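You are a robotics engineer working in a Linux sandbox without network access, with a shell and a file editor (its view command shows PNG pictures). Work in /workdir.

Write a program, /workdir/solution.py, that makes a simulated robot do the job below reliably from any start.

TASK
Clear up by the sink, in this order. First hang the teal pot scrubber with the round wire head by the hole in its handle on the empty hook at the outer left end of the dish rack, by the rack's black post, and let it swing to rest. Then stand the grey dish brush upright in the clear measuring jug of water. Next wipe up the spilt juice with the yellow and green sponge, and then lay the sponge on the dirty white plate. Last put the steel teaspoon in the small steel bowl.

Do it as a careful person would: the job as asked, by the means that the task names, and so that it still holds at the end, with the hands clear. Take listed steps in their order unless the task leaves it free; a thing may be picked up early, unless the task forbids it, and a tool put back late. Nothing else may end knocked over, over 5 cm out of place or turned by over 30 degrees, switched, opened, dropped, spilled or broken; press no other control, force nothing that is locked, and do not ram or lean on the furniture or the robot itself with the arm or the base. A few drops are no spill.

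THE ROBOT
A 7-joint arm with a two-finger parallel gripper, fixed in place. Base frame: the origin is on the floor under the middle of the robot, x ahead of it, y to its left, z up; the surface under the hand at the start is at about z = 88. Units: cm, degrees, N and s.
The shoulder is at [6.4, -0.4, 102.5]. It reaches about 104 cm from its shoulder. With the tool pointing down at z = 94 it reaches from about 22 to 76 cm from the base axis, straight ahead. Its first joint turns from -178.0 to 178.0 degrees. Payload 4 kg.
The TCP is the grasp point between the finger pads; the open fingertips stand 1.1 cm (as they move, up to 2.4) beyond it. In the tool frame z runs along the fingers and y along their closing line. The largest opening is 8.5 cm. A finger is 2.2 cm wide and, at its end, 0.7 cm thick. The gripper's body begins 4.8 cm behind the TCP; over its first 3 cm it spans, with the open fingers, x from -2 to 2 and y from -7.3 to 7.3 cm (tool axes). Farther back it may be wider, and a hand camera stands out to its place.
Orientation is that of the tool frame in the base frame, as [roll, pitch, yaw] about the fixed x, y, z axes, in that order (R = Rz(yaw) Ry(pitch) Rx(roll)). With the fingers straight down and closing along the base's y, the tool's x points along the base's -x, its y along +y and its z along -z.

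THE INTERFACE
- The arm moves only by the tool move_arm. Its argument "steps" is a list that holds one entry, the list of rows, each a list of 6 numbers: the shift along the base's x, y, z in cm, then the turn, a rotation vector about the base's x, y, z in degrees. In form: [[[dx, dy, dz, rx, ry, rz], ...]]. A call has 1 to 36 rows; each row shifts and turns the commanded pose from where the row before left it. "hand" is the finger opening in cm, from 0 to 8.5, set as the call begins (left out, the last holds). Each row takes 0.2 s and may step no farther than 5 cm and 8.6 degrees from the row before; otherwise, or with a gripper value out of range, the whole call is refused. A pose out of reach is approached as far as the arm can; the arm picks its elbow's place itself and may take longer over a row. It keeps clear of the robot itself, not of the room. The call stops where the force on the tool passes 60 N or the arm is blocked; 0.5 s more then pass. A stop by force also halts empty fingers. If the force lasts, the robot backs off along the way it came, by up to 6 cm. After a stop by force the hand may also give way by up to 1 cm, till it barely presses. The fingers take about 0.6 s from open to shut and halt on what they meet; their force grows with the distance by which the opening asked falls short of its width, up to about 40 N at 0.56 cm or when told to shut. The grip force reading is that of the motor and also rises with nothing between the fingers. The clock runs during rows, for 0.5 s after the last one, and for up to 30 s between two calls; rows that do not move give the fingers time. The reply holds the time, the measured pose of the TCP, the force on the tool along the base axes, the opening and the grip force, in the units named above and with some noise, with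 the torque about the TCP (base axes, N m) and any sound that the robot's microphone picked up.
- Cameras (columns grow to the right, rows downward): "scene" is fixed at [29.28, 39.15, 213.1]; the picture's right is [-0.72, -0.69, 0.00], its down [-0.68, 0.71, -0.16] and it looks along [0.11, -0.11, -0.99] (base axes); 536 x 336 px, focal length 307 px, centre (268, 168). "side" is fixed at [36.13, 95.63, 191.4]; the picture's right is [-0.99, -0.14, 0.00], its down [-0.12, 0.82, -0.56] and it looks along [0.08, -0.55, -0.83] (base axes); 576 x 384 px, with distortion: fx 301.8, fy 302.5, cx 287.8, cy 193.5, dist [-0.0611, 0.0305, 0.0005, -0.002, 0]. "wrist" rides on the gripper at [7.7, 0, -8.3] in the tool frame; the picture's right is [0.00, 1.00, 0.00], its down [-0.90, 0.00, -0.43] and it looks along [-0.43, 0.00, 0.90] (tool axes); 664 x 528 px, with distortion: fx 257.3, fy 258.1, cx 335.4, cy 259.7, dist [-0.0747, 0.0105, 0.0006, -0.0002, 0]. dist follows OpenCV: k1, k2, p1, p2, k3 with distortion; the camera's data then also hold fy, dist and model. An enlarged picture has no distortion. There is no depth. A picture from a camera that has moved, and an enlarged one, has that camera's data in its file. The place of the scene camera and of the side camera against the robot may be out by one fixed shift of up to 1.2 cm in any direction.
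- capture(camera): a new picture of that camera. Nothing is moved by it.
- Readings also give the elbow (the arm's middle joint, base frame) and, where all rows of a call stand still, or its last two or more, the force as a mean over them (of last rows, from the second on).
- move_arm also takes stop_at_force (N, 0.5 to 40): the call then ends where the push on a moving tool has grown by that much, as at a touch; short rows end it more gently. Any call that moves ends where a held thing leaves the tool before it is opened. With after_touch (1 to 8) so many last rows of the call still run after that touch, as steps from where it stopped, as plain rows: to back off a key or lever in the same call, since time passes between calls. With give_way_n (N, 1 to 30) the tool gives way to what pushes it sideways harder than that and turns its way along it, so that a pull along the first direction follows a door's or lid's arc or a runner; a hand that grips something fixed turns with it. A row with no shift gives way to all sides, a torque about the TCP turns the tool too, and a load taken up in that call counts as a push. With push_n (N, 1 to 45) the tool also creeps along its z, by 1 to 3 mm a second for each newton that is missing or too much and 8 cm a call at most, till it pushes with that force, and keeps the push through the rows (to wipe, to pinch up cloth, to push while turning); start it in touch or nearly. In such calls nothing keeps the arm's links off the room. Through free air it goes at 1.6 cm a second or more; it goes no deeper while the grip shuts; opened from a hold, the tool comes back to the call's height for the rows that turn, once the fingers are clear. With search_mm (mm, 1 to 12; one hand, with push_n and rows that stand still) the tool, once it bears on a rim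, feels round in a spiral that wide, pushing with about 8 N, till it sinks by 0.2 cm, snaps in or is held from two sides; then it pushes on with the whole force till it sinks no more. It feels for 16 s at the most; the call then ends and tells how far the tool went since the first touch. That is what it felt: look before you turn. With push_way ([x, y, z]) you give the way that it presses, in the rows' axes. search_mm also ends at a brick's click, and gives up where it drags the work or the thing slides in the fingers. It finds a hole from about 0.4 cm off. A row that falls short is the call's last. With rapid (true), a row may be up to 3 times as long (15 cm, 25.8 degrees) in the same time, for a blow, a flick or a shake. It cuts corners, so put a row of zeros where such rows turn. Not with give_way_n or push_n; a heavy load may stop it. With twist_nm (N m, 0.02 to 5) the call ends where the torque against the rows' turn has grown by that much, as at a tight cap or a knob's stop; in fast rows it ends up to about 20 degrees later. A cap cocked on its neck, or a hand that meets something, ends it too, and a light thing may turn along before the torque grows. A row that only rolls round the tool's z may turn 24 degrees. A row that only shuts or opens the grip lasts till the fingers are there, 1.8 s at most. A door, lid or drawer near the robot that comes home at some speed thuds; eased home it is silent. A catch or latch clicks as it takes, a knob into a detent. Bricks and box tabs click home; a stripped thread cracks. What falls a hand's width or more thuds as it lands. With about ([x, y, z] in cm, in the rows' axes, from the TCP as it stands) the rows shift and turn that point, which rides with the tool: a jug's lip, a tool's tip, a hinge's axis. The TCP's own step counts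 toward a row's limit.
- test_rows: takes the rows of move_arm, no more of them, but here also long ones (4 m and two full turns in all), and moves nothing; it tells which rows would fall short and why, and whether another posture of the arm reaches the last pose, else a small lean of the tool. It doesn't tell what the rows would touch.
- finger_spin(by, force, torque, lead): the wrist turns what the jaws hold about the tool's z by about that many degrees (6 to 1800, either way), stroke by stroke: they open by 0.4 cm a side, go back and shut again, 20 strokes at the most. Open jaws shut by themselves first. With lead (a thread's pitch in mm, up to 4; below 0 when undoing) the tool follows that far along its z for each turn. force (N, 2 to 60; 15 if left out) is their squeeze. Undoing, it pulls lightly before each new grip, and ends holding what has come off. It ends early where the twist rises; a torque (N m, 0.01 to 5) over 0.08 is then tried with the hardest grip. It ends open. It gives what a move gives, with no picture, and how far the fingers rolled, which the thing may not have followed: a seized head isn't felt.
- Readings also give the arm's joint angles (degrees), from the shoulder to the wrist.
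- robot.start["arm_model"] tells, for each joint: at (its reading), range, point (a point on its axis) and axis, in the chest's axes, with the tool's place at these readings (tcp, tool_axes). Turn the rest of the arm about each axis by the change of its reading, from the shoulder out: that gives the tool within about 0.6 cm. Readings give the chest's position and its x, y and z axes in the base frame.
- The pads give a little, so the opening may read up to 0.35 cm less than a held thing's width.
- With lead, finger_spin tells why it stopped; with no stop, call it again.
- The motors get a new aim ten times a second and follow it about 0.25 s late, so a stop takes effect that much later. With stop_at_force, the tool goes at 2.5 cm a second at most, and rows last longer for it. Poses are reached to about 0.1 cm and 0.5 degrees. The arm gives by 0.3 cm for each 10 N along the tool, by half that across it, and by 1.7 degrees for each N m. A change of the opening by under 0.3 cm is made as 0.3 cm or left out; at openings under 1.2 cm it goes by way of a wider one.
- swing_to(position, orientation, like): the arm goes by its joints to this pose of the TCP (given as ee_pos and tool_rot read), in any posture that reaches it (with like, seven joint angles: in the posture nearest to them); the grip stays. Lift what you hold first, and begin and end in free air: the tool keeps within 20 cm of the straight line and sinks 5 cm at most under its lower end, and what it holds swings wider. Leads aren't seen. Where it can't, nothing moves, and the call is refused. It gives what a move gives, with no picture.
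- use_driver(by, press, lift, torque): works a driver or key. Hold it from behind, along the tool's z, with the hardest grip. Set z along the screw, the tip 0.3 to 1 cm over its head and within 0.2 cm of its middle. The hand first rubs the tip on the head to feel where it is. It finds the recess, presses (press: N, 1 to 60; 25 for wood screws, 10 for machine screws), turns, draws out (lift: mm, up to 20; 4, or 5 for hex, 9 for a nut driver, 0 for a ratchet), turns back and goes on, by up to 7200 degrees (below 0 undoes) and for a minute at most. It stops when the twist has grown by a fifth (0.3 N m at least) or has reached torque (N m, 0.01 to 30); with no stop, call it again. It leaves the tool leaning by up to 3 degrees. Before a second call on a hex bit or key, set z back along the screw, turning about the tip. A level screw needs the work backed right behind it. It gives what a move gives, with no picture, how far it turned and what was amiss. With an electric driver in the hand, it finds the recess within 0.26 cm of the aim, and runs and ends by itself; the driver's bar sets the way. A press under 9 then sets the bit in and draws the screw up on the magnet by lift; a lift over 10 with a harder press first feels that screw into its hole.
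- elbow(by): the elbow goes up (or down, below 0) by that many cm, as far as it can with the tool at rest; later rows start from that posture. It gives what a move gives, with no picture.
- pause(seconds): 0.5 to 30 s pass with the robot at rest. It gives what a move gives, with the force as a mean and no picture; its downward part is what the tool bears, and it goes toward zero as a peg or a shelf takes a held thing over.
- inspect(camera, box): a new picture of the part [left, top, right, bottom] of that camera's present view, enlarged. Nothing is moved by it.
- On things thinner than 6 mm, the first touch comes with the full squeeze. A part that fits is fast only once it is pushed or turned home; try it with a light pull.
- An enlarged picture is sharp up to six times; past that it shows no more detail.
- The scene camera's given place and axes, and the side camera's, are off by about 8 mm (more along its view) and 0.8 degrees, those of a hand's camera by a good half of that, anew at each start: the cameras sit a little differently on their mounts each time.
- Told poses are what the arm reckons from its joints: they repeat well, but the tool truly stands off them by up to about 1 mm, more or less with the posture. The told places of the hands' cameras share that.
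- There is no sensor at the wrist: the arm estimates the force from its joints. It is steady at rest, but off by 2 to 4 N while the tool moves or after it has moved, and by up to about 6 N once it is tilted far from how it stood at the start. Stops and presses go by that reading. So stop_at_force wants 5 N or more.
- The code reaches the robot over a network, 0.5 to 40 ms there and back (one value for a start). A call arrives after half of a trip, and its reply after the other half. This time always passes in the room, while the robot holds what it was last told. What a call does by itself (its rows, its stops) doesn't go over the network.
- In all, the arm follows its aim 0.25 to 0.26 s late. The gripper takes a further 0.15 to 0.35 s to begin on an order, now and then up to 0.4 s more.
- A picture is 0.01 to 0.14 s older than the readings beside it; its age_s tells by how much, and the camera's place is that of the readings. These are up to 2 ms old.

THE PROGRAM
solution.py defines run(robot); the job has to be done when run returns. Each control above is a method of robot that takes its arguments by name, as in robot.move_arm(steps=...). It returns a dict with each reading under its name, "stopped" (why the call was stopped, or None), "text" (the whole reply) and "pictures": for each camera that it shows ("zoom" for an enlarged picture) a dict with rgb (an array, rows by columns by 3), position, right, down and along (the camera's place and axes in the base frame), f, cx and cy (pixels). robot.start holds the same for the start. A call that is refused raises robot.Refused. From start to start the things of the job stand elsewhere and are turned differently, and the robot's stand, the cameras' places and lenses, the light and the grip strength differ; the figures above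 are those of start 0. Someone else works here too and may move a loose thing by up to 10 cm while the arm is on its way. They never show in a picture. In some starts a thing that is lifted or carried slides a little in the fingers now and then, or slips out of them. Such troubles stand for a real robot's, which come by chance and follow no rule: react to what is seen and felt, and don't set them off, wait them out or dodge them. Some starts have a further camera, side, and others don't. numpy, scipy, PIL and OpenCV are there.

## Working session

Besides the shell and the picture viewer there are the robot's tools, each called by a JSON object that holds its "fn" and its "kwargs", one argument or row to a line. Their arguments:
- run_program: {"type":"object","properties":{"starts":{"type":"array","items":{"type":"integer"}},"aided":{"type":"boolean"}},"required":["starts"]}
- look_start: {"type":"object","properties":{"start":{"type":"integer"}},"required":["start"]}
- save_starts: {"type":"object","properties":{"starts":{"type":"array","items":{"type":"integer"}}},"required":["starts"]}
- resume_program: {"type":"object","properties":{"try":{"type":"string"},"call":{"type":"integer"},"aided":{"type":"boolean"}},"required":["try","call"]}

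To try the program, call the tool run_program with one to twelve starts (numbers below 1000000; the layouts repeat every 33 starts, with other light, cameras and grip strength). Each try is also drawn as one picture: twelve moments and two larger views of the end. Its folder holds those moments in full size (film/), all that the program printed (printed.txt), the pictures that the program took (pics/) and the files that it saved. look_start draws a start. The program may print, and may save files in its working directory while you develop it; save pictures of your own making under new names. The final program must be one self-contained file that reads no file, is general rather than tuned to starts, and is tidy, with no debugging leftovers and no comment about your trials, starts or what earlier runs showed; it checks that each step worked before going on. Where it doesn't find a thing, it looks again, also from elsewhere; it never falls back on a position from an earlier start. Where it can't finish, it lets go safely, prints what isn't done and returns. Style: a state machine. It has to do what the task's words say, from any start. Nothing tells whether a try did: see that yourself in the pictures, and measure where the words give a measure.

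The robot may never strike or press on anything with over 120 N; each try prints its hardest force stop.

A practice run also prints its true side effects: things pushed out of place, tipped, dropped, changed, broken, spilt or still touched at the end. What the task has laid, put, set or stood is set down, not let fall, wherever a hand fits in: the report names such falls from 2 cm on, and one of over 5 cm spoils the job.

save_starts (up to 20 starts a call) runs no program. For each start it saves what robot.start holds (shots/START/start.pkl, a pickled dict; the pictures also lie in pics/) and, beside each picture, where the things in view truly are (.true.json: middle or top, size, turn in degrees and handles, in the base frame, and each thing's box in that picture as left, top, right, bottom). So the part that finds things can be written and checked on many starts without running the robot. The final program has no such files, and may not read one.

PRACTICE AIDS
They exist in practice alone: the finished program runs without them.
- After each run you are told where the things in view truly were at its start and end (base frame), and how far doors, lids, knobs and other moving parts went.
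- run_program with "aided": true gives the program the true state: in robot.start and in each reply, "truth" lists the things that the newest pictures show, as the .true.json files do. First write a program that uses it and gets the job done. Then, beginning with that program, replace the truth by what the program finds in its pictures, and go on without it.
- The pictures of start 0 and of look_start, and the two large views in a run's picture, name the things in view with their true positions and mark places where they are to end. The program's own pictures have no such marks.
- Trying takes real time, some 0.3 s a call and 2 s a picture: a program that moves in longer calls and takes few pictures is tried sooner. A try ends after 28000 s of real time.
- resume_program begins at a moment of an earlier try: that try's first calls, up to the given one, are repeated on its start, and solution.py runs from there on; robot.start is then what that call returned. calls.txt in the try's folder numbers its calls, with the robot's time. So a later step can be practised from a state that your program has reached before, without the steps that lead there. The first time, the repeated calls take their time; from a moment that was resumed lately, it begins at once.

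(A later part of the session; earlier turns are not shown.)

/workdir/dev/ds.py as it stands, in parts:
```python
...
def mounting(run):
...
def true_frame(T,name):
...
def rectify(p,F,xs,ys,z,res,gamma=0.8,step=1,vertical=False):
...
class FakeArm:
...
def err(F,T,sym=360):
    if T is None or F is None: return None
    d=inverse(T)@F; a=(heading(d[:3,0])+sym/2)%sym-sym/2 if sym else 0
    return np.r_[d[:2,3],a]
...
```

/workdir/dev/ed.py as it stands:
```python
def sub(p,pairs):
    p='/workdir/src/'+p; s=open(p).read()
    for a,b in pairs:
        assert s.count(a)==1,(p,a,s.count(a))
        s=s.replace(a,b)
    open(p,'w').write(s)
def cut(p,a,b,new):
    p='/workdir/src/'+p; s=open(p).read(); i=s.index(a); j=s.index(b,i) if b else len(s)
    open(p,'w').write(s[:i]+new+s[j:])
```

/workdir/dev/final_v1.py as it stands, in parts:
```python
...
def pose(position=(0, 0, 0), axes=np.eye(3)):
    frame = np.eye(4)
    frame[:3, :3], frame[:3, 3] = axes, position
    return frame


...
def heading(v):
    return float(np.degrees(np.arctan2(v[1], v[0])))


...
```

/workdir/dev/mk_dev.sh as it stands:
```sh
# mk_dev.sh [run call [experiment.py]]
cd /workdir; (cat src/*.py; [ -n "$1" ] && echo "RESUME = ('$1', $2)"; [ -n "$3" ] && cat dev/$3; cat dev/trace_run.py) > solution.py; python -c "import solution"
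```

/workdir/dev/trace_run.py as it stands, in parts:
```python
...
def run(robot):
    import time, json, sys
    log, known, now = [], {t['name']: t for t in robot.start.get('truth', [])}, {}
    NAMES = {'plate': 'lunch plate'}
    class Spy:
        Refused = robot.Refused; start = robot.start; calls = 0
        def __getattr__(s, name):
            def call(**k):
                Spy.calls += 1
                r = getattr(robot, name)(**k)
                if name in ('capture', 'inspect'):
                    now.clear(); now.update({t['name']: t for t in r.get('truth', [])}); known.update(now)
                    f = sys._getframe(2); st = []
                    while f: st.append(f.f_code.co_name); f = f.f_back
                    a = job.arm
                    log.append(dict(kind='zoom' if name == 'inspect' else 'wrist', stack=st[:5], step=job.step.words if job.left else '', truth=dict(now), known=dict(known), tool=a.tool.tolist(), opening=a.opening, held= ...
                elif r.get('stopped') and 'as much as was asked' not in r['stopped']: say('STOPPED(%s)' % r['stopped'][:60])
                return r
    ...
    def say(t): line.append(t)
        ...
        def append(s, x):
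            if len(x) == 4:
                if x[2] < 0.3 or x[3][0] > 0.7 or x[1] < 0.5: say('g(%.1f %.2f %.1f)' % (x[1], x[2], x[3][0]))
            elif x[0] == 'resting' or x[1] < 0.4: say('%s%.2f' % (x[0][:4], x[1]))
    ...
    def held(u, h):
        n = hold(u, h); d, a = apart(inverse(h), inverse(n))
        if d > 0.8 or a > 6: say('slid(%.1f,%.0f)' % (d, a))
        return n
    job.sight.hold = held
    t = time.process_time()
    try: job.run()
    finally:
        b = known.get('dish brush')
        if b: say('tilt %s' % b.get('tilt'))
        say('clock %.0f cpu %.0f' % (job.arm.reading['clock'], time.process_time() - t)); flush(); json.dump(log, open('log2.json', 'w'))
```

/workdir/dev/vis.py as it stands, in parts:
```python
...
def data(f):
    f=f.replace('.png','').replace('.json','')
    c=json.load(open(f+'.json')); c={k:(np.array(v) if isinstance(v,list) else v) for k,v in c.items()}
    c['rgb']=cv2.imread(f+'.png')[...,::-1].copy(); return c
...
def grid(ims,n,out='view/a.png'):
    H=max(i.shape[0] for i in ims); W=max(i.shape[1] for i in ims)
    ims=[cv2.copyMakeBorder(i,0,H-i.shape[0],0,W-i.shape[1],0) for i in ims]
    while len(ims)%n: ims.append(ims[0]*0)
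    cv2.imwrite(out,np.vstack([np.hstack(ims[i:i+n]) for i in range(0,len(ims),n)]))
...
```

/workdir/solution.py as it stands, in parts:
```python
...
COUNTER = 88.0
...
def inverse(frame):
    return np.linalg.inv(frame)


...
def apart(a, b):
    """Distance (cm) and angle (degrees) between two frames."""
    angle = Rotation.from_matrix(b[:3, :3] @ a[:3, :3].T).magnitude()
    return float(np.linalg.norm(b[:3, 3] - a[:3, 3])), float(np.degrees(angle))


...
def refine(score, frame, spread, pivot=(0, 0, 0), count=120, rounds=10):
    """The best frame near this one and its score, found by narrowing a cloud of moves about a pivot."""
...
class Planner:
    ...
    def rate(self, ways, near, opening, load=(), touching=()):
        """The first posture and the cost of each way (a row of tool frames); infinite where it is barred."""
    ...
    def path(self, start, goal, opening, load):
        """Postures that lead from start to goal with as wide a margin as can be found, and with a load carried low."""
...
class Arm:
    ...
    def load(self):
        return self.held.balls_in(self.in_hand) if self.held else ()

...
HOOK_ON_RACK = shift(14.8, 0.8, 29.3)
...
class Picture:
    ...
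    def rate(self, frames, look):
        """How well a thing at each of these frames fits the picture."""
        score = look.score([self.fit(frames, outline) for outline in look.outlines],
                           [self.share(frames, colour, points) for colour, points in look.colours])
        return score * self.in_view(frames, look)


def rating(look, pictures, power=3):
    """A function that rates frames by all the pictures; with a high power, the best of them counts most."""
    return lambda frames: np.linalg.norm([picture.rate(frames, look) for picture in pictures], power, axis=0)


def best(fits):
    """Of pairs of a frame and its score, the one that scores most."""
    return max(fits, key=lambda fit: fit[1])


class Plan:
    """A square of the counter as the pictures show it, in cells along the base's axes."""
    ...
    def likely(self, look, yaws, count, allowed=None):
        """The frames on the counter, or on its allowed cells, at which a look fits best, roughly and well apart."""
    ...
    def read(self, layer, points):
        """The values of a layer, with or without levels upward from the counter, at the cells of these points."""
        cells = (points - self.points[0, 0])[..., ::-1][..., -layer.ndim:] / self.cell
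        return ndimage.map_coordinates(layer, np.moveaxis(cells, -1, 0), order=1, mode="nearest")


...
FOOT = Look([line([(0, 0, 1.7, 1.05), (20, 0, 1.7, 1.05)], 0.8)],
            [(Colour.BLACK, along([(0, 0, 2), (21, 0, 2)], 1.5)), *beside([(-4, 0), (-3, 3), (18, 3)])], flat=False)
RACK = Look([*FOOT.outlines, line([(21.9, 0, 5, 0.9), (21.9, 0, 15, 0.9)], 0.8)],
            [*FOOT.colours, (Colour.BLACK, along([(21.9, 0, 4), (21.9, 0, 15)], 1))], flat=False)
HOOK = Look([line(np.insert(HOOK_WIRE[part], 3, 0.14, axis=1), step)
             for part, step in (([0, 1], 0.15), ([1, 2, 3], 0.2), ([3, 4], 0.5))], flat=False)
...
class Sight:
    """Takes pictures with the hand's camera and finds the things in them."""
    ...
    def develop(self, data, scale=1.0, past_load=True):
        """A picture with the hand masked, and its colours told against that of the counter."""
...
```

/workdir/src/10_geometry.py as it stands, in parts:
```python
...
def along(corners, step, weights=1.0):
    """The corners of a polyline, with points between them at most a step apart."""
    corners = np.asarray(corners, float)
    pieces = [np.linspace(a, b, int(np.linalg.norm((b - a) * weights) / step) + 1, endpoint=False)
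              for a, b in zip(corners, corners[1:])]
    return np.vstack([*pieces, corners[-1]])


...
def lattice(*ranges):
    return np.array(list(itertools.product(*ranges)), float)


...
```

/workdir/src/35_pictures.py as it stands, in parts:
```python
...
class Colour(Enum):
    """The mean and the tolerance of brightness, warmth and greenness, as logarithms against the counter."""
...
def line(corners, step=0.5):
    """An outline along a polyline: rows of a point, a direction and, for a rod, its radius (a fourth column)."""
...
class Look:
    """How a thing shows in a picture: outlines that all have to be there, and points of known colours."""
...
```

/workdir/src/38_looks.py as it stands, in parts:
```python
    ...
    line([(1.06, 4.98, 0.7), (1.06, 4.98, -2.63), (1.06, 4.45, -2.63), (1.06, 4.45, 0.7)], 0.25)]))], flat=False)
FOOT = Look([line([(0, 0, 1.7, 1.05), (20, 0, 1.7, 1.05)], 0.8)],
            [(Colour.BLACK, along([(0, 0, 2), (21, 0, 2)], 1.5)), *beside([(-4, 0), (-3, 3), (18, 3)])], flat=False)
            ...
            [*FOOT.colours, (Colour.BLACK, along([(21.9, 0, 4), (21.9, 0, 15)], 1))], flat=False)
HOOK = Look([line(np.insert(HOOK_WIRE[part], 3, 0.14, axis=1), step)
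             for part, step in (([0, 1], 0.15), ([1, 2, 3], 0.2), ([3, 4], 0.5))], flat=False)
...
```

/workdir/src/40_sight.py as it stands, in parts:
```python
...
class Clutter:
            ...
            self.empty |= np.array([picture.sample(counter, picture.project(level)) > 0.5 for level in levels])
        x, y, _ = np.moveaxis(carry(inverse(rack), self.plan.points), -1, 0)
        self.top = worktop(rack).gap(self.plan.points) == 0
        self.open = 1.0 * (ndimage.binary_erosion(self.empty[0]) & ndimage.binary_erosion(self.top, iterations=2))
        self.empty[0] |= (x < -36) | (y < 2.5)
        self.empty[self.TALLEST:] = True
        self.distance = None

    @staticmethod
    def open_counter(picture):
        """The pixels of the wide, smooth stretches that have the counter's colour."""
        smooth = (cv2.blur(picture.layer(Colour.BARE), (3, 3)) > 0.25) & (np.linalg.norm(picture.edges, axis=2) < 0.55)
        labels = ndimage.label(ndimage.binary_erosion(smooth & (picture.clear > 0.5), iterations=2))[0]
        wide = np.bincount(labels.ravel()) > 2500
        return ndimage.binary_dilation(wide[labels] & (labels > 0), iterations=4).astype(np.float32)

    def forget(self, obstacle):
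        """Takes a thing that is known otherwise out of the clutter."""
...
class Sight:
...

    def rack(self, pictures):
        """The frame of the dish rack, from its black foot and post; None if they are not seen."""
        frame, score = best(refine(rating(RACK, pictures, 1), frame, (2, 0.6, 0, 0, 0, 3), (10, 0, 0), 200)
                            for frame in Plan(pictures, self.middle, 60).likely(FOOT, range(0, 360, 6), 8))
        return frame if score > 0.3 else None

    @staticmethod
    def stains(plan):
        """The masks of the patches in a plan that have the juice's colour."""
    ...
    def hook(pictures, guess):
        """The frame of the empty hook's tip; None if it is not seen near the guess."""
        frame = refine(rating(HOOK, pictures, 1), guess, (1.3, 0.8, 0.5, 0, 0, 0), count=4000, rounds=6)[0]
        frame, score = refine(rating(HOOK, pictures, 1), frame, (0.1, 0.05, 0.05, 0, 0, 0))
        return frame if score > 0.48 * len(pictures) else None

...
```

```bash
cd /workdir/dev; cat vis.py | head -40; cat > sv.py <<'EOF'
# surveys and hook pictures of any run, with the true rack from the layout
from ds import *
def true_rack(s):
    T={}
    for f in glob.glob(f'shots/{s%33}/pics/*.true.json'):
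        t=json.load(open(f)); T.update({x['name']:x for x in (t if isinstance(t,list) else t.get('things'))})
    return true_frame(T,'rack')
def files(run): return sorted((f for f in glob.glob(f'runs/{run}/pics/*.png') if not os.path.basename(f).startswith('000')),key=lambda f:int(os.path.basename(f).split('_')[0]))
def survey(run):
    s=int(run.split('start')[1]); S=Sight.__new__(Sight); S.mounting=mounting(run); S.counter=S.worktop=None; S.arm=FakeArm(); S.arm.held=None
    sc=json.load(open(f'runs/{run}/pics/000_scene.json')); p,d=np.array(sc['position']),np.array(sc['along']); S.middle=p+d*(COUNTER-p[2])/d[2]
    fs=files(run); n=next((i for i,f in enumerate(fs) if 'zoom' in f),len(fs))
    P=[S.develop(data(f)) for f in fs[:min(n,3)]]
    S.arm.opening=1.5
    H=[S.develop(data(f),.5) for f in fs[n:n+3] if 'zoom' in f]
    return S,P,H,true_rack(s)
def all_runs(first='018'):
    R={}
    for r in sorted(os.listdir('runs')):
        if r>=first and len(files(r))>=3 and 'swing_to' in open(f'runs/{r}/calls.txt').read()[:80] and not 'RESUME = (' in open(f'runs/{r}/solution.py').read(): R[int(r.split('start')[1])]=r
    return [R[k] for k in sorted(R)]
EOF
cat > t43.py <<'EOF'
from sv import *
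for run in all_runs():
    S,P,H,T=survey(run)
    C=[refine(rating(RACK, P, 1), frame, (2, 0.6, 0, 0, 0, 3), (10, 0, 0), 200) for frame in Plan(P, S.middle, 60).likely(FOOT, range(0, 360, 6), 8)]
    good=[(s,i) for i,(f,s) in enumerate(C) if apart(f,T)[0]<4 and apart(f,T)[1]<10]; bad=[s for f,s in C if not(apart(f,T)[0]<4 and apart(f,T)[1]<10)]
    f=best(C)[0]; h=''
    if len(H)==3:
        g=f@HOOK_ON_RACK
        fr = refine(rating(HOOK, H, 1), g, (1.3, 0.8, 0.5, 0, 0, 0), count=4000, rounds=6)[0]
        fr, sc = refine(rating(HOOK, H, 1), fr, (0.1, 0.05, 0.05, 0, 0, 0)); h='hook %.2f %s %s'%(sc/3,[round(float(p.rate(fr[None],HOOK)[0]),2) for p in H],(inverse(g)@fr)[:3,3])
    print(run,'true %.2f #%d'%max(good,default=(0,-1)),'false %.2f'%max(bad,default=0),err(f,T),h,flush=True)
EOF
export OMP_NUM_THREADS=1 OPENBLAS_NUM_THREADS=1; time python t43.py
```

```text
import sys,glob,json,pickle,os
sys.path.insert(0,'/workdir/dev')
os.chdir('/workdir')
_src=''.join(open(f).read() for f in sorted(glob.glob('src/*.py')))
exec(compile(_src,'all','exec'),globals())
def data(f):
    f=f.replace('.png','').replace('.json','')
    c=json.load(open(f+'.json')); c={k:(np.array(v) if isinstance(v,list) else v) for k,v in c.items()}
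    c['rgb']=cv2.imread(f+'.png')[...,::-1].copy(); return c
def shot(s): return data(glob.glob(f'shots/{s}/pics/*wrist.png')[0])
def canvas(p,sc=2,gamma=0.7):
    im=(255*np.clip((np.exp(p.light)-16)/255,0,1)**gamma).astype(np.uint8)[...,::-1]
    return cv2.resize(np.ascontiguousarray(im),None,fx=sc,fy=sc,interpolation=cv2.INTER_CUBIC)
def draw(im,p,frame,outline,sc=2,col=(0,0,255)):
    P=carry(frame,outline[:,:3])
    if outline.shape[1]>3:
        D=outline[:,3:6]@frame[:3,:3].T; P=P+outline[:,6:]*unit(np.cross(D,P-p.place))
    for u,v in p.project(P): cv2.circle(im,(int(round(((u+.5)*sc-.5)*16)),int(round(((v+.5)*sc-.5)*16))),16,col,-1,cv2.LINE_AA,4)
def grid(ims,n,out='view/a.png'):
    H=max(i.shape[0] for i in ims); W=max(i.shape[1] for i in ims)
    ims=[cv2.copyMakeBorder(i,0,H-i.shape[0],0,W-i.shape[1],0) for i in ims]
    while len(ims)%n: ims.append(ims[0]*0)
    cv2.imwrite(out,np.vstack([np.hstack(ims[i:i+n]) for i in range(0,len(ims),n)]))
def label(im,t,y=16): cv2.putText(im,str(t),(4,y),0,0.55,(0,0,0),3); cv2.putText(im,str(t),(4,y),0,0.55,(0,255,255),1); return im
def shifts(rows):
    F=np.tile(np.eye(4),(len(rows),1,1)); F[:,:3,3]=rows[:,:3]; return F
023_start0 true 0.83 #1 false 0.33 [-0.84  0.17 -0.  ] hook 0.70 [0.74, 0.7, 0.65] [0.38 0.02 0.08]
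023_start1 true 0.86 #0 false 0.49 [-0.89  0.47 -0.71] hook 0.68 [0.71, 0.65, 0.68] [ 0.94 -0.26 -0.05]
018_start2 true 0.96 #0 false 0.44 [-0.02  0.21 -0.62] hook 0.69 [0.67, 0.71, 0.7] [-0.73  0.18  0.26]
025_start3 true 0.68 #4 false 0.38 [ 0.11 -0.07  0.52] hook 0.66 [0.66, 0.64, 0.67] [-0.32  0.05  0.15]
028_start5 true 1.19 #0 false 0.56 [ 0.11 -0.15  0.1 ] hook 0.77 [0.75, 0.71, 0.86] [-0.28  0.16  0.08]
018_start7 true 1.33 #0 false 0.35 [ 0.29 -0.12  0.25] hook 0.77 [0.75, 0.71, 0.84] [-0.31  0.01  0.01]Traceback (most recent call last):
  File "/workdir/dev/t43.py", line 4, in <module>
    C=[refine(rating(RACK, P, 1), frame, (2, 0.6, 0, 0, 0, 3), (10, 0, 0), 200) for frame in Plan(P, S.middle, 60).likely(FOOT, range(0, 360, 6), 8)]
                                                                                             ~~~~~~~~~~~~~~~~~~~~~~~~~~~~^^^^^^^^^^^^^^^^^^^^^^^^^^^
  File "all", line 954, in likely
  File "all", line 937, in edges
  File "all", line 931, in merged
AttributeError: 'float' object has no attribute 'astype'

real	0m19.274s
user	0m18.183s
sys	0m0.604s
```

```bash
cd /workdir/dev; sed -i 's/    S,P,H,T=survey(run)/    S,P,H,T=survey(run)\n    if len(P)<3: print(run,"skip"); continue/' t43.py; export OMP_NUM_THREADS=1 OPENBLAS_NUM_THREADS=1; time python t43.py | tail -n +7
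```

```text
020_start8 skip
018_start9 true 0.75 #0 false 0.38 [ 0.25 -0.19 -0.59] hook 0.70 [0.75, 0.54, 0.81] [-0.25  0.23  0.03]
025_start10 true 0.67 #7 false 0.49 [-0.82 -0.17  0.05] hook 0.77 [0.74, 0.73, 0.84] [0.77 0.13 0.03]
018_start11 true 0.85 #0 false 0.27 [ 0.79  0.23 -1.26] hook 0.62 [0.77, 0.34, 0.75] [-1.15  0.11  0.13]
029_start12 true 1.41 #0 false 0.53 [-0.81 -0.14 -0.36] hook 0.00 [0.0, 0.0, 0.0] [-0.  0.  0.]
028_start13 true 0.83 #0 false 0.28 [ 0.03  0.58 -0.04] hook 0.66 [0.7, 0.51, 0.78] [-0.43 -0.3   0.13]
025_start14 true 0.96 #5 false 0.50 [-0.15 -0.22 -0.8 ] hook 0.70 [0.72, 0.68, 0.71] [ 0.11  0.24 -0.12]
021_start15 true 0.10 #4 false 0.11 [ 38.17  -4.58 165.64] 
029_start18 true 1.02 #1 false 0.42 [ 0.27 -0.49  0.37] hook 0.00 [0.0, 0.0, 0.0] [0. 0. 0.]
018_start19 true 1.20 #0 false 0.46 [-0.95  0.2   0.08] hook 0.76 [0.75, 0.7, 0.84] [ 0.96 -0.14  0.  ]Traceback (most recent call last):
  File "/workdir/dev/t43.py", line 3, in <module>
    S,P,H,T=survey(run)
            ~~~~~~^^^^^
  File "/workdir/dev/sv.py", line 11, in survey
    sc=json.load(open(f'runs/{run}/pics/000_scene.json')); p,d=np.array(sc['position']),np.array(sc['along']); S.middle=p+d*(COUNTER-p[2])/d[2]
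                 ~~~~^^^^^^^^^^^^^^^^^^^^^^^^^^^^^^^^^^^
FileNotFoundError: [Errno 2] No such file or directory: 'runs/022_start20/pics/000_scene.json'

real	0m42.806s
user	0m41.894s
sys	0m0.198s
```

```bash
cd /workdir/dev; python - <<'EOF'
s=open('sv.py').read()
s=s.replace("if r>=first and","if r[:3] in('018','023','025','028','029','030','032') or r>='033':\n          if os.path.exists(f'runs/{r}/pics/000_scene.json') and")
open('sv.py','w').write(s)
EOF
cat > t44.py <<'EOF'
from sv import *
ims=[]
for run in ['033_start107','033_start110','030_start58']:
    S,P,H,T=survey(run)
    ims.append(rectify(P[2],T,(-56,32),(-66,30),0,0.14,step=5))
grid(ims,3); print(len(all_runs()))
EOF
python t44.py
```

```text
48
```

View /workdir/view/a.png

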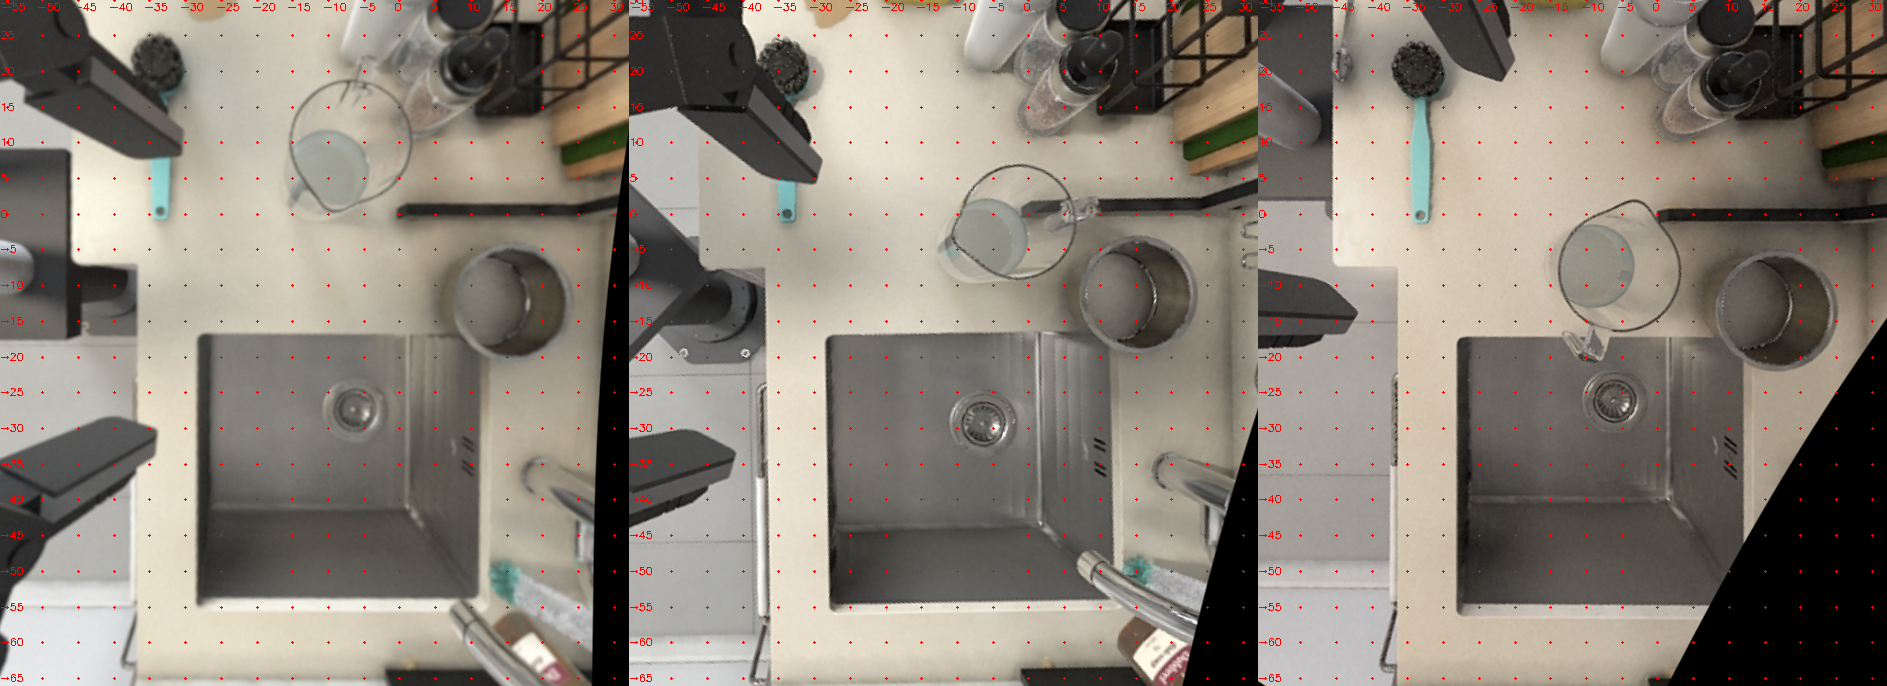

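```bash
cd /workdir/dev; python - <<'EOF'
from ed import *
cut('38_looks.py','FOOT = Look','HOOK = Look','''FOOT, POST = line([(0, 0, 1.7, 1.05), (20, 0, 1.7, 1.05)], 0.8), line([(21.9, 0, 5, 0.9), (21.9, 0, 15, 0.9)], 0.8)
RACK = Look([FOOT, POST], [(Colour.BLACK, along([(0, 0, 2), (21, 0, 2)], 1.5)),
                           (Colour.BLACK, along([(21.9, 0, 4), (21.9, 0, 15)], 1))], flat=False)
SINK_BY_RACK = Look(
    [FOOT, line([(-28.2, -53, 0), (-28.2, -18, 0)], 2), line([(-27, -17, 0), (6, -17, 0)], 2)],
    [RACK.colours[0], (Colour.STEEL, lattice(range(-25, 10, 8), range(-50, -19, 10), (0,))),
     (Colour.BARE, along([(-33, -50, 0), (-33, -12, 0), (-15, -12, 0)], 4)),
     (Colour.BARE, lattice(range(-40, -15, 6), range(-4, 10, 6), (0,)))], flat=False)
''')
cut('40_sight.py','    def rack(self','    @staticmethod\n    def stains','''    def rack(self, pictures):
        """The frame of the dish rack, from its black foot and post and the sink by it; None if they are not seen."""
        frame, score = best(
            refine(rating(SINK_BY_RACK, pictures, 1), frame, (1, 1, 0, 0, 0, 2), SINK_BY_RACK.middle)
            for frame in Plan(pictures, self.middle, 80, 1.0).likely(SINK_BY_RACK, range(0, 360, 4), 5))
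        return refine(rating(RACK, pictures, 1), frame, (0.5, 0.3, 0, 0, 0, 0))[0] if score > 0.3 else None

''')
EOF
cat > t43.py <<'EOF'
from sv import *
for run in all_runs()[int(sys.argv[1])::2]:
    S,P,H,T=survey(run)
    if len(P)<3: print(run,"skip"); continue
    t=time.time()
    C=[refine(rating(SINK_BY_RACK, P, 1), frame, (1, 1, 0, 0, 0, 2), SINK_BY_RACK.middle) for frame in Plan(P, S.middle, 80, 1.0).likely(SINK_BY_RACK, range(0, 360, 4), 5)]
    good=[(s,i) for i,(f,s) in enumerate(C) if apart(f,T)[0]<4 and apart(f,T)[1]<10]; bad=[s for f,s in C if not(apart(f,T)[0]<4 and apart(f,T)[1]<10)]
    f0=best(C)[0]; h=''; f=refine(rating(RACK, P, 1), f0, (0.5, 0.3, 0, 0, 0, 0))[0]; t=time.time()-t
    if len(H)==3 and run[:3]!='029':
        g=f@HOOK_ON_RACK
        fr = refine(rating(HOOK, H, 1), g, (1.3, 0.8, 0.5, 0, 0, 0), count=4000, rounds=6)[0]
        fr, sc = refine(rating(HOOK, H, 1), fr, (0.1, 0.05, 0.05, 0, 0, 0)); h='hook %.2f %s %s'%(sc/3,[round(float(p.rate(fr[None],HOOK)[0]),2) for p in H],(inverse(g)@fr)[:3,3])
    print(run,'true %.2f #%d'%(max(good,default=(0,-1))[0],min([i for _,i in good],default=-1)),'false %.2f'%max(bad,default=0),err(f0,T),err(f,T)[:2],h,'%.1fs'%t,flush=True)
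EOF
export OMP_NUM_THREADS=1 OPENBLAS_NUM_THREADS=1; python t43.py 0 > /tmp/a & python t43.py 1 > /tmp/b; wait; cat /tmp/a /tmp/b
```

```text
023_start0 true 0.86 #0 false 0.30 [ 1.88  0.28 -0.46] [-0.81  0.3 ] hook 0.70 [0.72, 0.68, 0.69] [ 0.63 -0.08 -0.03] 1.0s
018_start2 true 1.26 #0 false 0.57 [-0.34  0.1   0.03] [ 0.02 -0.01] hook 0.69 [0.65, 0.72, 0.7] [-0.71  0.21  0.24] 1.1s
028_start5 true 1.08 #0 false 0.45 [-0.18 -0.06  0.19] [ 0.11 -0.18] hook 0.77 [0.75, 0.71, 0.86] [-0.28  0.17  0.08] 1.1s
018_start9 true 1.17 #0 false 0.49 [ 0.06 -0.24 -0.36] [ 0.25 -0.28] hook 0.70 [0.75, 0.54, 0.8] [-0.25  0.26  0.04] 1.1s
018_start11 true 0.91 #0 false 0.38 [ 0.32 -0.08 -0.23] [ 0.72 -0.18] hook 0.63 [0.78, 0.35, 0.77] [-1.08  0.24  0.14] 1.2s
028_start13 true 1.01 #0 false 0.39 [0.05 0.57 0.2 ] [0.03 0.5 ] hook 0.66 [0.7, 0.52, 0.77] [-0.42 -0.29  0.13] 1.1s
018_start15 true 1.21 #0 false 0.47 [ 0.18  0.39 -0.16] [-0.39  0.34] hook 0.72 [0.78, 0.69, 0.68] [ 0.29 -0.24  0.01] 1.1s
018_start19 true 0.93 #0 false 0.42 [-0.02  0.31 -0.14] [-0.94  0.27] hook 0.76 [0.75, 0.69, 0.84] [ 0.95 -0.13 -0.  ] 1.1s
028_start22 true 1.21 #0 false 0.37 [-0.14 -0.14 -0.27] [-0.08 -0.14] hook 0.75 [0.74, 0.68, 0.84] [-0.    0.22  0.03] 1.2s
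018_start24 true 0.91 #0 false 0.40 [ 0.46  0.19 -0.43] [0.67 0.09] hook 0.74 [0.67, 0.7, 0.84] [-0.67 -0.03  0.09] 1.0s
018_start26 true 0.95 #0 false 0.14 [ 0.73  0.2  -1.08] [0.04 0.23] hook 0.76 [0.75, 0.73, 0.79] [-0.09  0.01 -0.11] 1.2s
028_start28 true 1.26 #0 false 0.57 [ 0.   -0.05 -0.91] [-1.01 -0.18] hook 0.74 [0.75, 0.72, 0.76] [ 1.11  0.21 -0.19] 1.3s
029_start30 true 1.02 #0 false 0.33 [ 0.51  0.07 -0.55] [0.8  0.05]  0.9s
028_start32 true 1.28 #0 false 0.52 [-0.21  0.08  0.13] [-0.46 -0.1 ] hook 0.70 [0.69, 0.64, 0.77] [ 0.47 -0.05  0.13] 1.3s
030_start45 true 0.88 #0 false 0.34 [-0.44 -0.34 -0.45] [-1.13 -0.29] hook 0.75 [0.69, 0.68, 0.87] [ 1.21  0.19 -0.14] 1.3s
032_start53 true 1.22 #0 false 0.44 [-0.15 -0.07 -0.24] [-0.57 -0.07] hook 0.78 [0.75, 0.71, 0.88] [ 0.61  0.14 -0.07] 1.2s
029_start62 true 0.75 #0 false 0.23 [ 0.37  0.69 -0.32] [0.27 0.29]  1.2s
029_start91 true 0.94 #0 false 0.27 [-0.43 -0.34 -0.32] [-0.56 -0.34]  1.2s
033_start100 true 1.08 #0 false 0.45 [ 2.27 -0.09 -1.23] [0.49 0.01] hook 0.76 [0.73, 0.72, 0.84] [-0.42  0.18 -0.14] 1.2s
033_start102 true 1.09 #0 false 0.21 [-0.18  0.35 -0.4 ] [-0.22  0.26] hook 0.68 [0.68, 0.5, 0.85] [-0.07  0.02 -0.11] 1.1s
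033_start104 true 0.95 #0 false 0.48 [-0.17 -0.16 -0.47] [-0.15 -0.21] hook 0.77 [0.74, 0.7, 0.88] [ 0.12  0.08 -0.17] 1.3s
033_start106 true 1.26 #0 false 0.47 [ 0.23 -0.1  -0.11] [ 0.79 -0.11] hook 0.79 [0.76, 0.7, 0.9] [-1.    0.32  0.17] 1.3s
033_start108 true 0.97 #0 false 0.25 [ 0.1  -0.49 -0.42] [ 0.24 -0.46] hook 0.75 [0.75, 0.66, 0.85] [-0.44  0.42  0.03] 1.3s
033_start110 true 1.06 #0 false 0.40 [-0.14  0.5   0.46] [-0.14  0.53] hook 0.67 [0.66, 0.65, 0.69] [-0.16 -0.3   0.06] 1.5s
023_start1 true 0.93 #0 false 0.39 [-0.27  0.45  0.09] [-0.27  0.26] hook 0.69 [0.73, 0.64, 0.71] [ 0.24 -0.26 -0.02] 1.0s
025_start3 true 1.08 #0 false 0.42 [-0.07  0.14 -0.13] [0.1  0.12] hook 0.65 [0.64, 0.63, 0.68] [-0.31  0.05  0.14] 1.1s
018_start7 true 1.10 #0 false 0.33 [-0.12  0.04 -0.03] [0.1 0. ] hook 0.77 [0.75, 0.71, 0.84] [-0.13 -0.03  0.01] 1.1s
025_start10 true 1.07 #0 false 0.47 [ 0.07 -0.04 -0.32] [ 0.06 -0.04] hook 0.77 [0.72, 0.73, 0.85] [-0.13  0.11  0.03] 1.1s
029_start12 true 1.04 #0 false 0.17 [-0.15  0.01 -0.6 ] [-0.8  -0.05]  1.1s
025_start14 true 1.12 #0 false 0.42 [ 0.18 -0.03 -1.06] [-0.13 -0.13] hook 0.70 [0.71, 0.68, 0.71] [ 0.11  0.22 -0.13] 1.1s
029_start18 true 1.11 #0 false 0.38 [-0.07 -0.27 -0.32] [-0.01 -0.29]  1.1s
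018_start20 true 1.27 #0 false 0.43 [ 0.02 -0.11 -0.68] [-0.47 -0.22] hook 0.78 [0.76, 0.73, 0.87] [ 0.43  0.28 -0.09] 1.1s
028_start23 true 0.93 #0 false 0.40 [-0.04  0.19 -0.07] [0.15 0.19] hook 0.71 [0.67, 0.66, 0.78] [-0.16 -0.18 -0.08] 1.2s
030_start25 true 0.39 #0 false 0.21 [ 0.09  0.17 -0.08] [ 0.57 -0.18] hook 0.68 [0.72, 0.45, 0.87] [-0.6  -0.04 -0.2 ] 1.1s
028_start27 true 1.15 #0 false 0.20 [ 1.76 -0.32 -0.59] [ 0.27 -0.34] hook 0.74 [0.69, 0.69, 0.83] [-0.15  0.24 -0.08] 1.1s
030_start29 true 0.85 #0 false 0.23 [ 0.44 -0.32 -0.58] [ 0.51 -0.06] hook 0.73 [0.75, 0.62, 0.83] [-0.74  0.11  0.07] 1.2s
018_start31 true 0.93 #0 false 0.39 [-0.17  0.54 -0.55] [-1.27  0.52] hook 0.76 [0.77, 0.72, 0.78] [ 1.21 -0.32 -0.14] 1.1s
032_start34 true 1.03 #0 false 0.41 [-0.09  0.63  0.43] [-0.32  0.55] hook 0.70 [0.67, 0.66, 0.77] [ 0.36 -0.49  0.  ] 1.3s
029_start51 true 1.09 #0 false 0.45 [ 0.24 -0.15 -0.78] [ 0.5  -0.22]  1.3s
030_start58 true 0.64 #0 false 0.22 [ 0.22 -0.01 -0.3 ] [ 0.4  -0.13] hook 0.78 [0.74, 0.7, 0.91] [-0.53  0.12  0.11] 1.3s
030_start63 true 1.00 #0 false 0.33 [ 0.22 -0.46 -0.13] [ 0.48 -0.39] hook 0.67 [0.77, 0.39, 0.86] [-0.85  0.42  0.2 ] 1.2s
030_start95 true 0.90 #0 false 0.30 [ 0.27  0.12 -0.75] [0.41 0.06] hook 0.75 [0.77, 0.7, 0.78] [-0.58  0.02 -0.11] 1.2s
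033_start101 true 1.05 #0 false 0.36 [ 0.09 -0.06  0.2 ] [-0.23 -0.08] hook 0.77 [0.74, 0.72, 0.86] [0.07 0.08 0.29] 1.3s
033_start103 true 0.88 #0 false 0.29 [-0.25  0.12 -0.62] [-0.29 -0.16] hook 0.68 [0.56, 0.66, 0.81] [ 0.61  0.19 -0.29] 1.2s
033_start105 true 1.08 #0 false 0.56 [ 0.12  0.45 -0.67] [-1.04  0.35] hook 0.70 [0.72, 0.67, 0.72] [ 0.86 -0.14 -0.1 ] 1.3s
033_start107 true 1.10 #0 false 0.56 [ 0.18  0.15 -0.61] [-0.05  0.06] hook 0.00 [0.0, 0.0, 0.0] [ 0. -0.  0.] 1.5s
033_start109 true 1.07 #0 false 0.51 [ 0.38 -0.08  0.34] [ 1.12 -0.09] hook 0.69 [0.74, 0.54, 0.79] [-1.1  -0.05  0.18] 1.2s
033_start111 true 1.00 #0 false 0.34 [ 0.27 -0.15 -0.11] [ 0.6 -0.2] hook 0.74 [0.73, 0.63, 0.87] [-0.86  0.28  0.17] 1.4s
```

```bash
cd /workdir; head -24 runs/033_start104/calls.txt; echo; grep -n -i "block\|stop" runs/033_start105/calls.txt; cat runs/033_start105/printed.txt; sed -n 1,200p runs/033_start105/calls.txt | awk '{printf "%s:%s:%s ", $1,$2,$4}'
```

```text
1 1.5 s move_arm
2 2.6 s swing_to
3 3.4 s move_arm
4 4.4 s swing_to
5 5.2 s move_arm
6 7.3 s swing_to
7 9.4 s swing_to
8 11.4 s swing_to
9 13.3 s swing_to
10 13.3 s capture
11 15.4 s swing_to
12 15.5 s capture
13 17.6 s swing_to
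14 17.6 s capture
15 28.8 s move_arm
16 31.3 s swing_to
17 33.6 s swing_to
18 36.4 s swing_to
19 36.4 s inspect
20 37.4 s move_arm
21 37.4 s inspect
22 38.5 s move_arm
23 38.6 s inspect
24 41.6 s swing_to

pick: the arm was stopped: the arm was blocked (hand on something outside); the commanded pose is now the measured one
1:1.5:move_arm 2:4.2:swing_to 3:6.9:swing_to 4:9.5:swing_to 5:9.5:capture 6:11.6:swing_to 7:11.6:capture 8:13.7:swing_to 9:13.7:capture 10:24.2:move_arm 11:27.3:swing_to 12:30.1:swing_to 13:31.9:swing_to 14:31.9:inspect 15:32.8:move_arm 16:32.8:inspect 17:34.0:move_arm 18:34.0:inspect 19:37.2:swing_to 20:39.7:swing_to 21:42.2:swing_to 22:44.8:swing_to 23:46.1:move_arm 24:46.1:capture 25:47.9:move_arm 26:50.3:move_arm 27:50.3:capture 28:52.2:move_arm 29:53.2:pause 30:54.7:move_arm 31:54.7:capture 32:58.1:swing_to 33:60.4:swing_to 34:62.8:swing_to 35:64.7:swing_to 36:66.2:swing_to 37:66.3:capture 38:67.2:move_arm 39:67.2:capture 40:68.8:move_arm 41:74.5:move_arm 42:76.6:move_arm 43:77.3:move_arm 44:78.4:move_arm 45:79.5:move_arm 46:81.2:move_arm 47:82.5:pause 48:82.5:capture 49:83.8:pause 50:83.8:capture 51:85.2:pause 52:85.2:capture 53:87.2:swing_to 54:90.1:swing_to 55:92.4:swing_to 56:94.8:swing_to 57:95.9:move_arm 58:95.9:capture 59:97.8:move_arm 60:100.1:move_arm 61:100.1:capture 62:101.6:move_arm 63:102.6:pause 64:104.3:move_arm 65:104.3:capture 66:108.7:swing_to 67:111.9:move_arm 68:113.3:move_arm 69:116.3:move_arm 70:119.2:swing_to 71:121.5:swing_to 72:122.9:swing_to 73:124.8:swing_to 74:128.5:move_arm 75:130.6:move_arm 76:131.7:move_arm 77:132.8:move_arm 78:134.5:move_arm 79:139.4:swing_to 80:141.1:swing_to 81:143.6:swing_to 82:146.2:swing_to 83:148.2:swing_to 84:149.7:pause 85:152.7:swing_to 86:155.2:swing_to 87:155.2:capture 88:161.6:swing_to 89:164.0:swing_to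 90:167.5:swing_to 91:170.3:swing_to 92:172.4:swing_to 93:174.7:swing_to 94:175.8:move_arm 95:175.8:capture 96:177.8:move_arm 97:180.2:move_arm 98:180.2:capture 99:181.9:move_arm 100:182.9:pause 101:184.9:move_arm 102:184.9:capture 103:188.6:swing_to 104:191.2:swing_to 105:193.4:swing_to 106:195.2:swing_to 107:195.2:capture 108:197.0:move_arm 109:197.1:capture 110:198.1:move_arm 111:205.4:move_arm 112:205.4:capture 113:207.6:move_arm 114:208.3:move_arm 115:210.9:move_arm 116:212.0:move_arm 117:213.1:move_arm 118:214.8:move_arm 119:216.0:swing_to 120:218.8:swing_to 121:222.4:swing_to 122:225.2:swing_to 123:225.2:capture 124:227.7:swing_to 125:229.5:swing_to 126:229.5:capture 127:231.8:swing_to 128:234.2:swing_to 129:236.0:swing_to 130:238.1:move_arm 131:238.1:capture 132:239.7:move_arm 133:242.0:move_arm 134:242.0:capture 135:243.2:move_arm 136:244.2:pause 137:245.6:move_arm 138:247.8:swing_to 139:249.5:swing_to 140:253.4:move_arm 141:256.1:move_arm 142:263.8:move_arm 143:270.9:move_arm 144:272.5:move_arm 145:274.7:swing_to 146:276.6:swing_to 147:276.6:capture 148:278.3:swing_to 149:279.8:swing_to 150:281.4:move_arm 151:283.3:move_arm 152:285.7:move_arm 153:285.7:capture 154:287.7:move_arm 155:288.6:move_arm 156:290.4:move_arm 157:293.4:swing_to 158:293.4:capture 159:296.9:swing_to 160:298.9:swing_to 161:300.0:move_arm 162:300.0:capture 163:302.2:move_arm 164:304.6:move_arm 165:304.6:capture 166:305.8:move_arm 167:306.8:pause 168:308.3:move_arm 169:311.2:swing_to 170:313.8:swing_to 171:315.4:swing_to 172:317.1:swing_to 173:318.6:swing_to 174:321.2:swing_to 175:323.3:move_arm 176:325.2:move_arm 177:327.7:move_arm 178:327.7:capture 179:328.9:move_arm 180:330.0:move_arm 181:331.7:move_arm 182:334.4:swing_to 183:334.5:capture 184:337.4:swing_to 185:340.1:swing_to 186:343.0:swing_to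 
```

View /workdir/runs/033_start105/film.png

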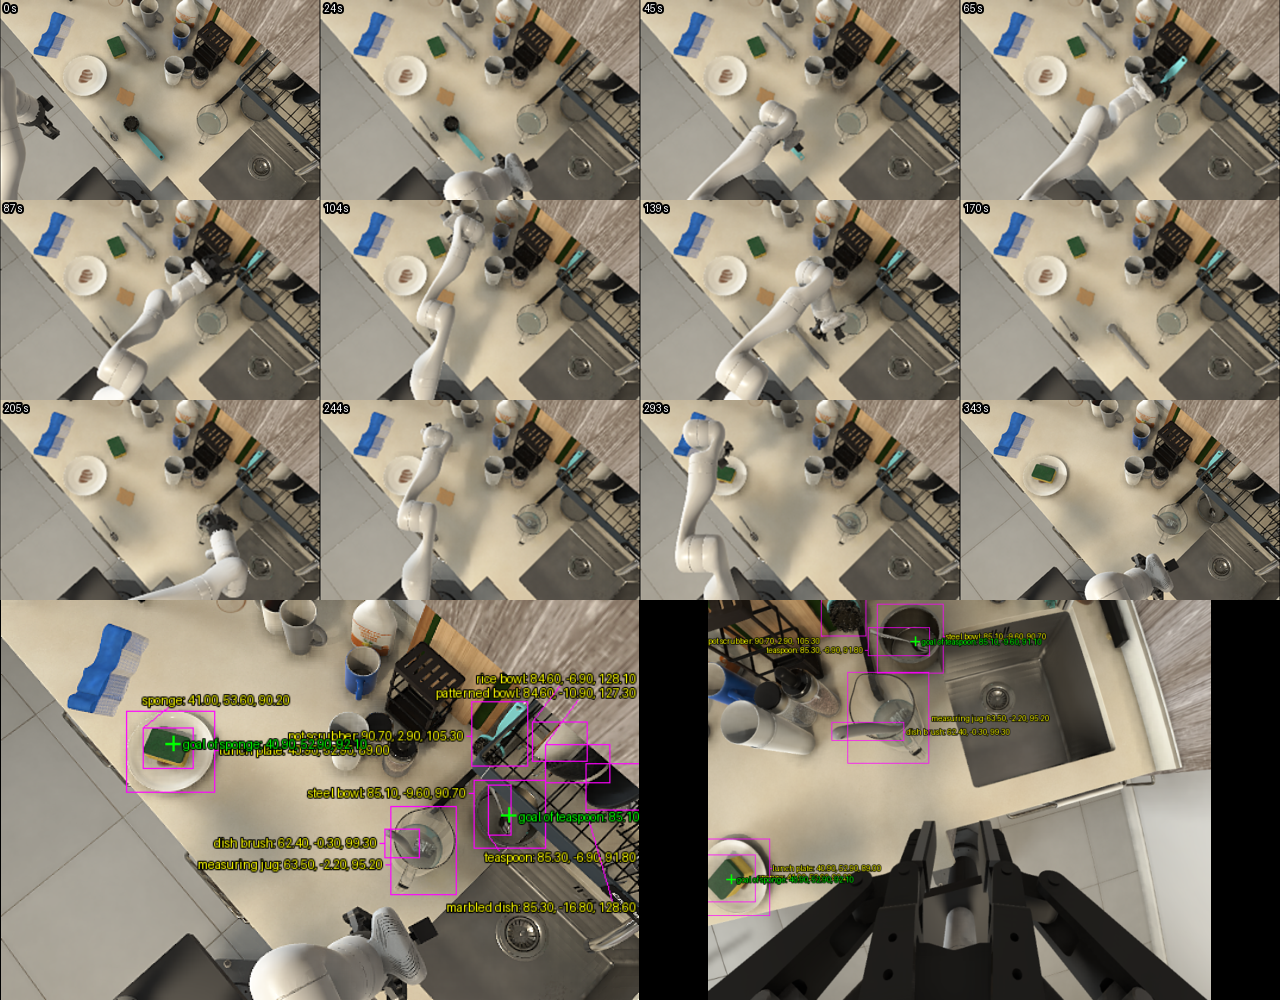

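```bash
cd /workdir/dev; python - <<'EOF'
from ed import *
sub('40_sight.py',[("(0.5, 0.3, 0, 0, 0, 0))[0] if score > 0.3 else None","(0.5, 0.3, 0, 0, 0, 0))[0] if score > 0.65 else None"),("score > 0.48 * len(pictures)","score > 0.55 * len(pictures)")])
EOF
cat > t45.py <<'EOF'
from sv import *
S,P,H,T=survey('033_start107')
t=pose((52.4,-20,88))
import importlib.util
sp=importlib.util.spec_from_file_location('v1','dev/final_v1.py'); v1=importlib.util.module_from_spec(sp); sp.loader.exec_module(v1)
S1=v1.Sight.__new__(v1.Sight); S1.__dict__.update(S.__dict__); S1.counter=None; S1.arm.opening=8.5
fs=files('033_start107'); P1=[S1.develop(data(f)) for f in fs[:3]]; f=S1.rack(P1); print(f[:3,3],heading(f[:3,0]), v1.rating(v1.RACK,P1,1)(f[None]), v1.rating(v1.RACK,P1,1)(T[None]))
g=f@HOOK_ON_RACK
fr = refine(rating(HOOK, H, 1), g, (1.3, 0.8, 0.5, 0, 0, 0), count=4000, rounds=6)[0]
fr, sc = refine(rating(HOOK, H, 1), fr, (0.1, 0.05, 0.05, 0, 0, 0)); print('hook %.2f %s %s'%(sc/3,[round(float(p.rate(fr[None],HOOK)[0]),2) for p in H],(inverse(g)@fr)[:3,3]))
EOF
python t45.py; ls ../runs/033_start105/film
```

```text
[42.63 -9.8  88.  ] -87.80164221032267 [0.38] [0.56]
hook 0.52 [0.39, 0.54, 0.63] [ 0.56  1.61 -1.51]
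00_0s.png
01_24s.png
02_45s.png
03_65s.png
04_87s.png
05_104s.png
06_139s.png
07_170s.png
08_205s.png
09_244s.png
10_293s.png
11_343s.png
```

```bash
cd /workdir/dev; python - <<'EOF'
s=open('trace_run.py').read()
s=s.replace("say('STOPPED(%s)' % r['stopped'][:60])","say('STOPPED@%d(%s; %s %s q %s f %s)' % (Spy.calls, r['stopped'][:60], np.round(r['ee_pos']), np.round(r['tool_rot']), np.round(r['joint angles']), np.round(r['ft_force'])))")
s=s.replace("""                r = getattr(robot, name)(**k)
""","""                try: r = getattr(robot, name)(**k)
                except robot.Refused as e: trail.append(dict(call=Spy.calls, name=name, refused=str(e), like=k.get('like'))); raise
                if 'joint angles' in r: trail.append(dict(call=Spy.calls, name=name, q=list(map(float, r['joint angles'])), like=k.get('like'), f=list(map(float, r['ft_force'])), stopped=r.get('stopped'), opening=float(r['grip_width']), held=job.arm.held and job.arm.held.name))
""")
s=s.replace("    NAMES = {'plate'","    trail = []\n    NAMES = {'plate'")
s=s.replace("json.dump(log, open('log2.json', 'w'))","json.dump(log, open('log2.json', 'w')); json.dump(trail, open('trail.json', 'w'))")
open('trace_run.py','w').write(s)
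from ed import *
sub('40_sight.py',[("score > 0.55 * len(pictures)","score > 0.56 * len(pictures)")])
EOF
sh mk_dev.sh
```

```text
(no output)
```

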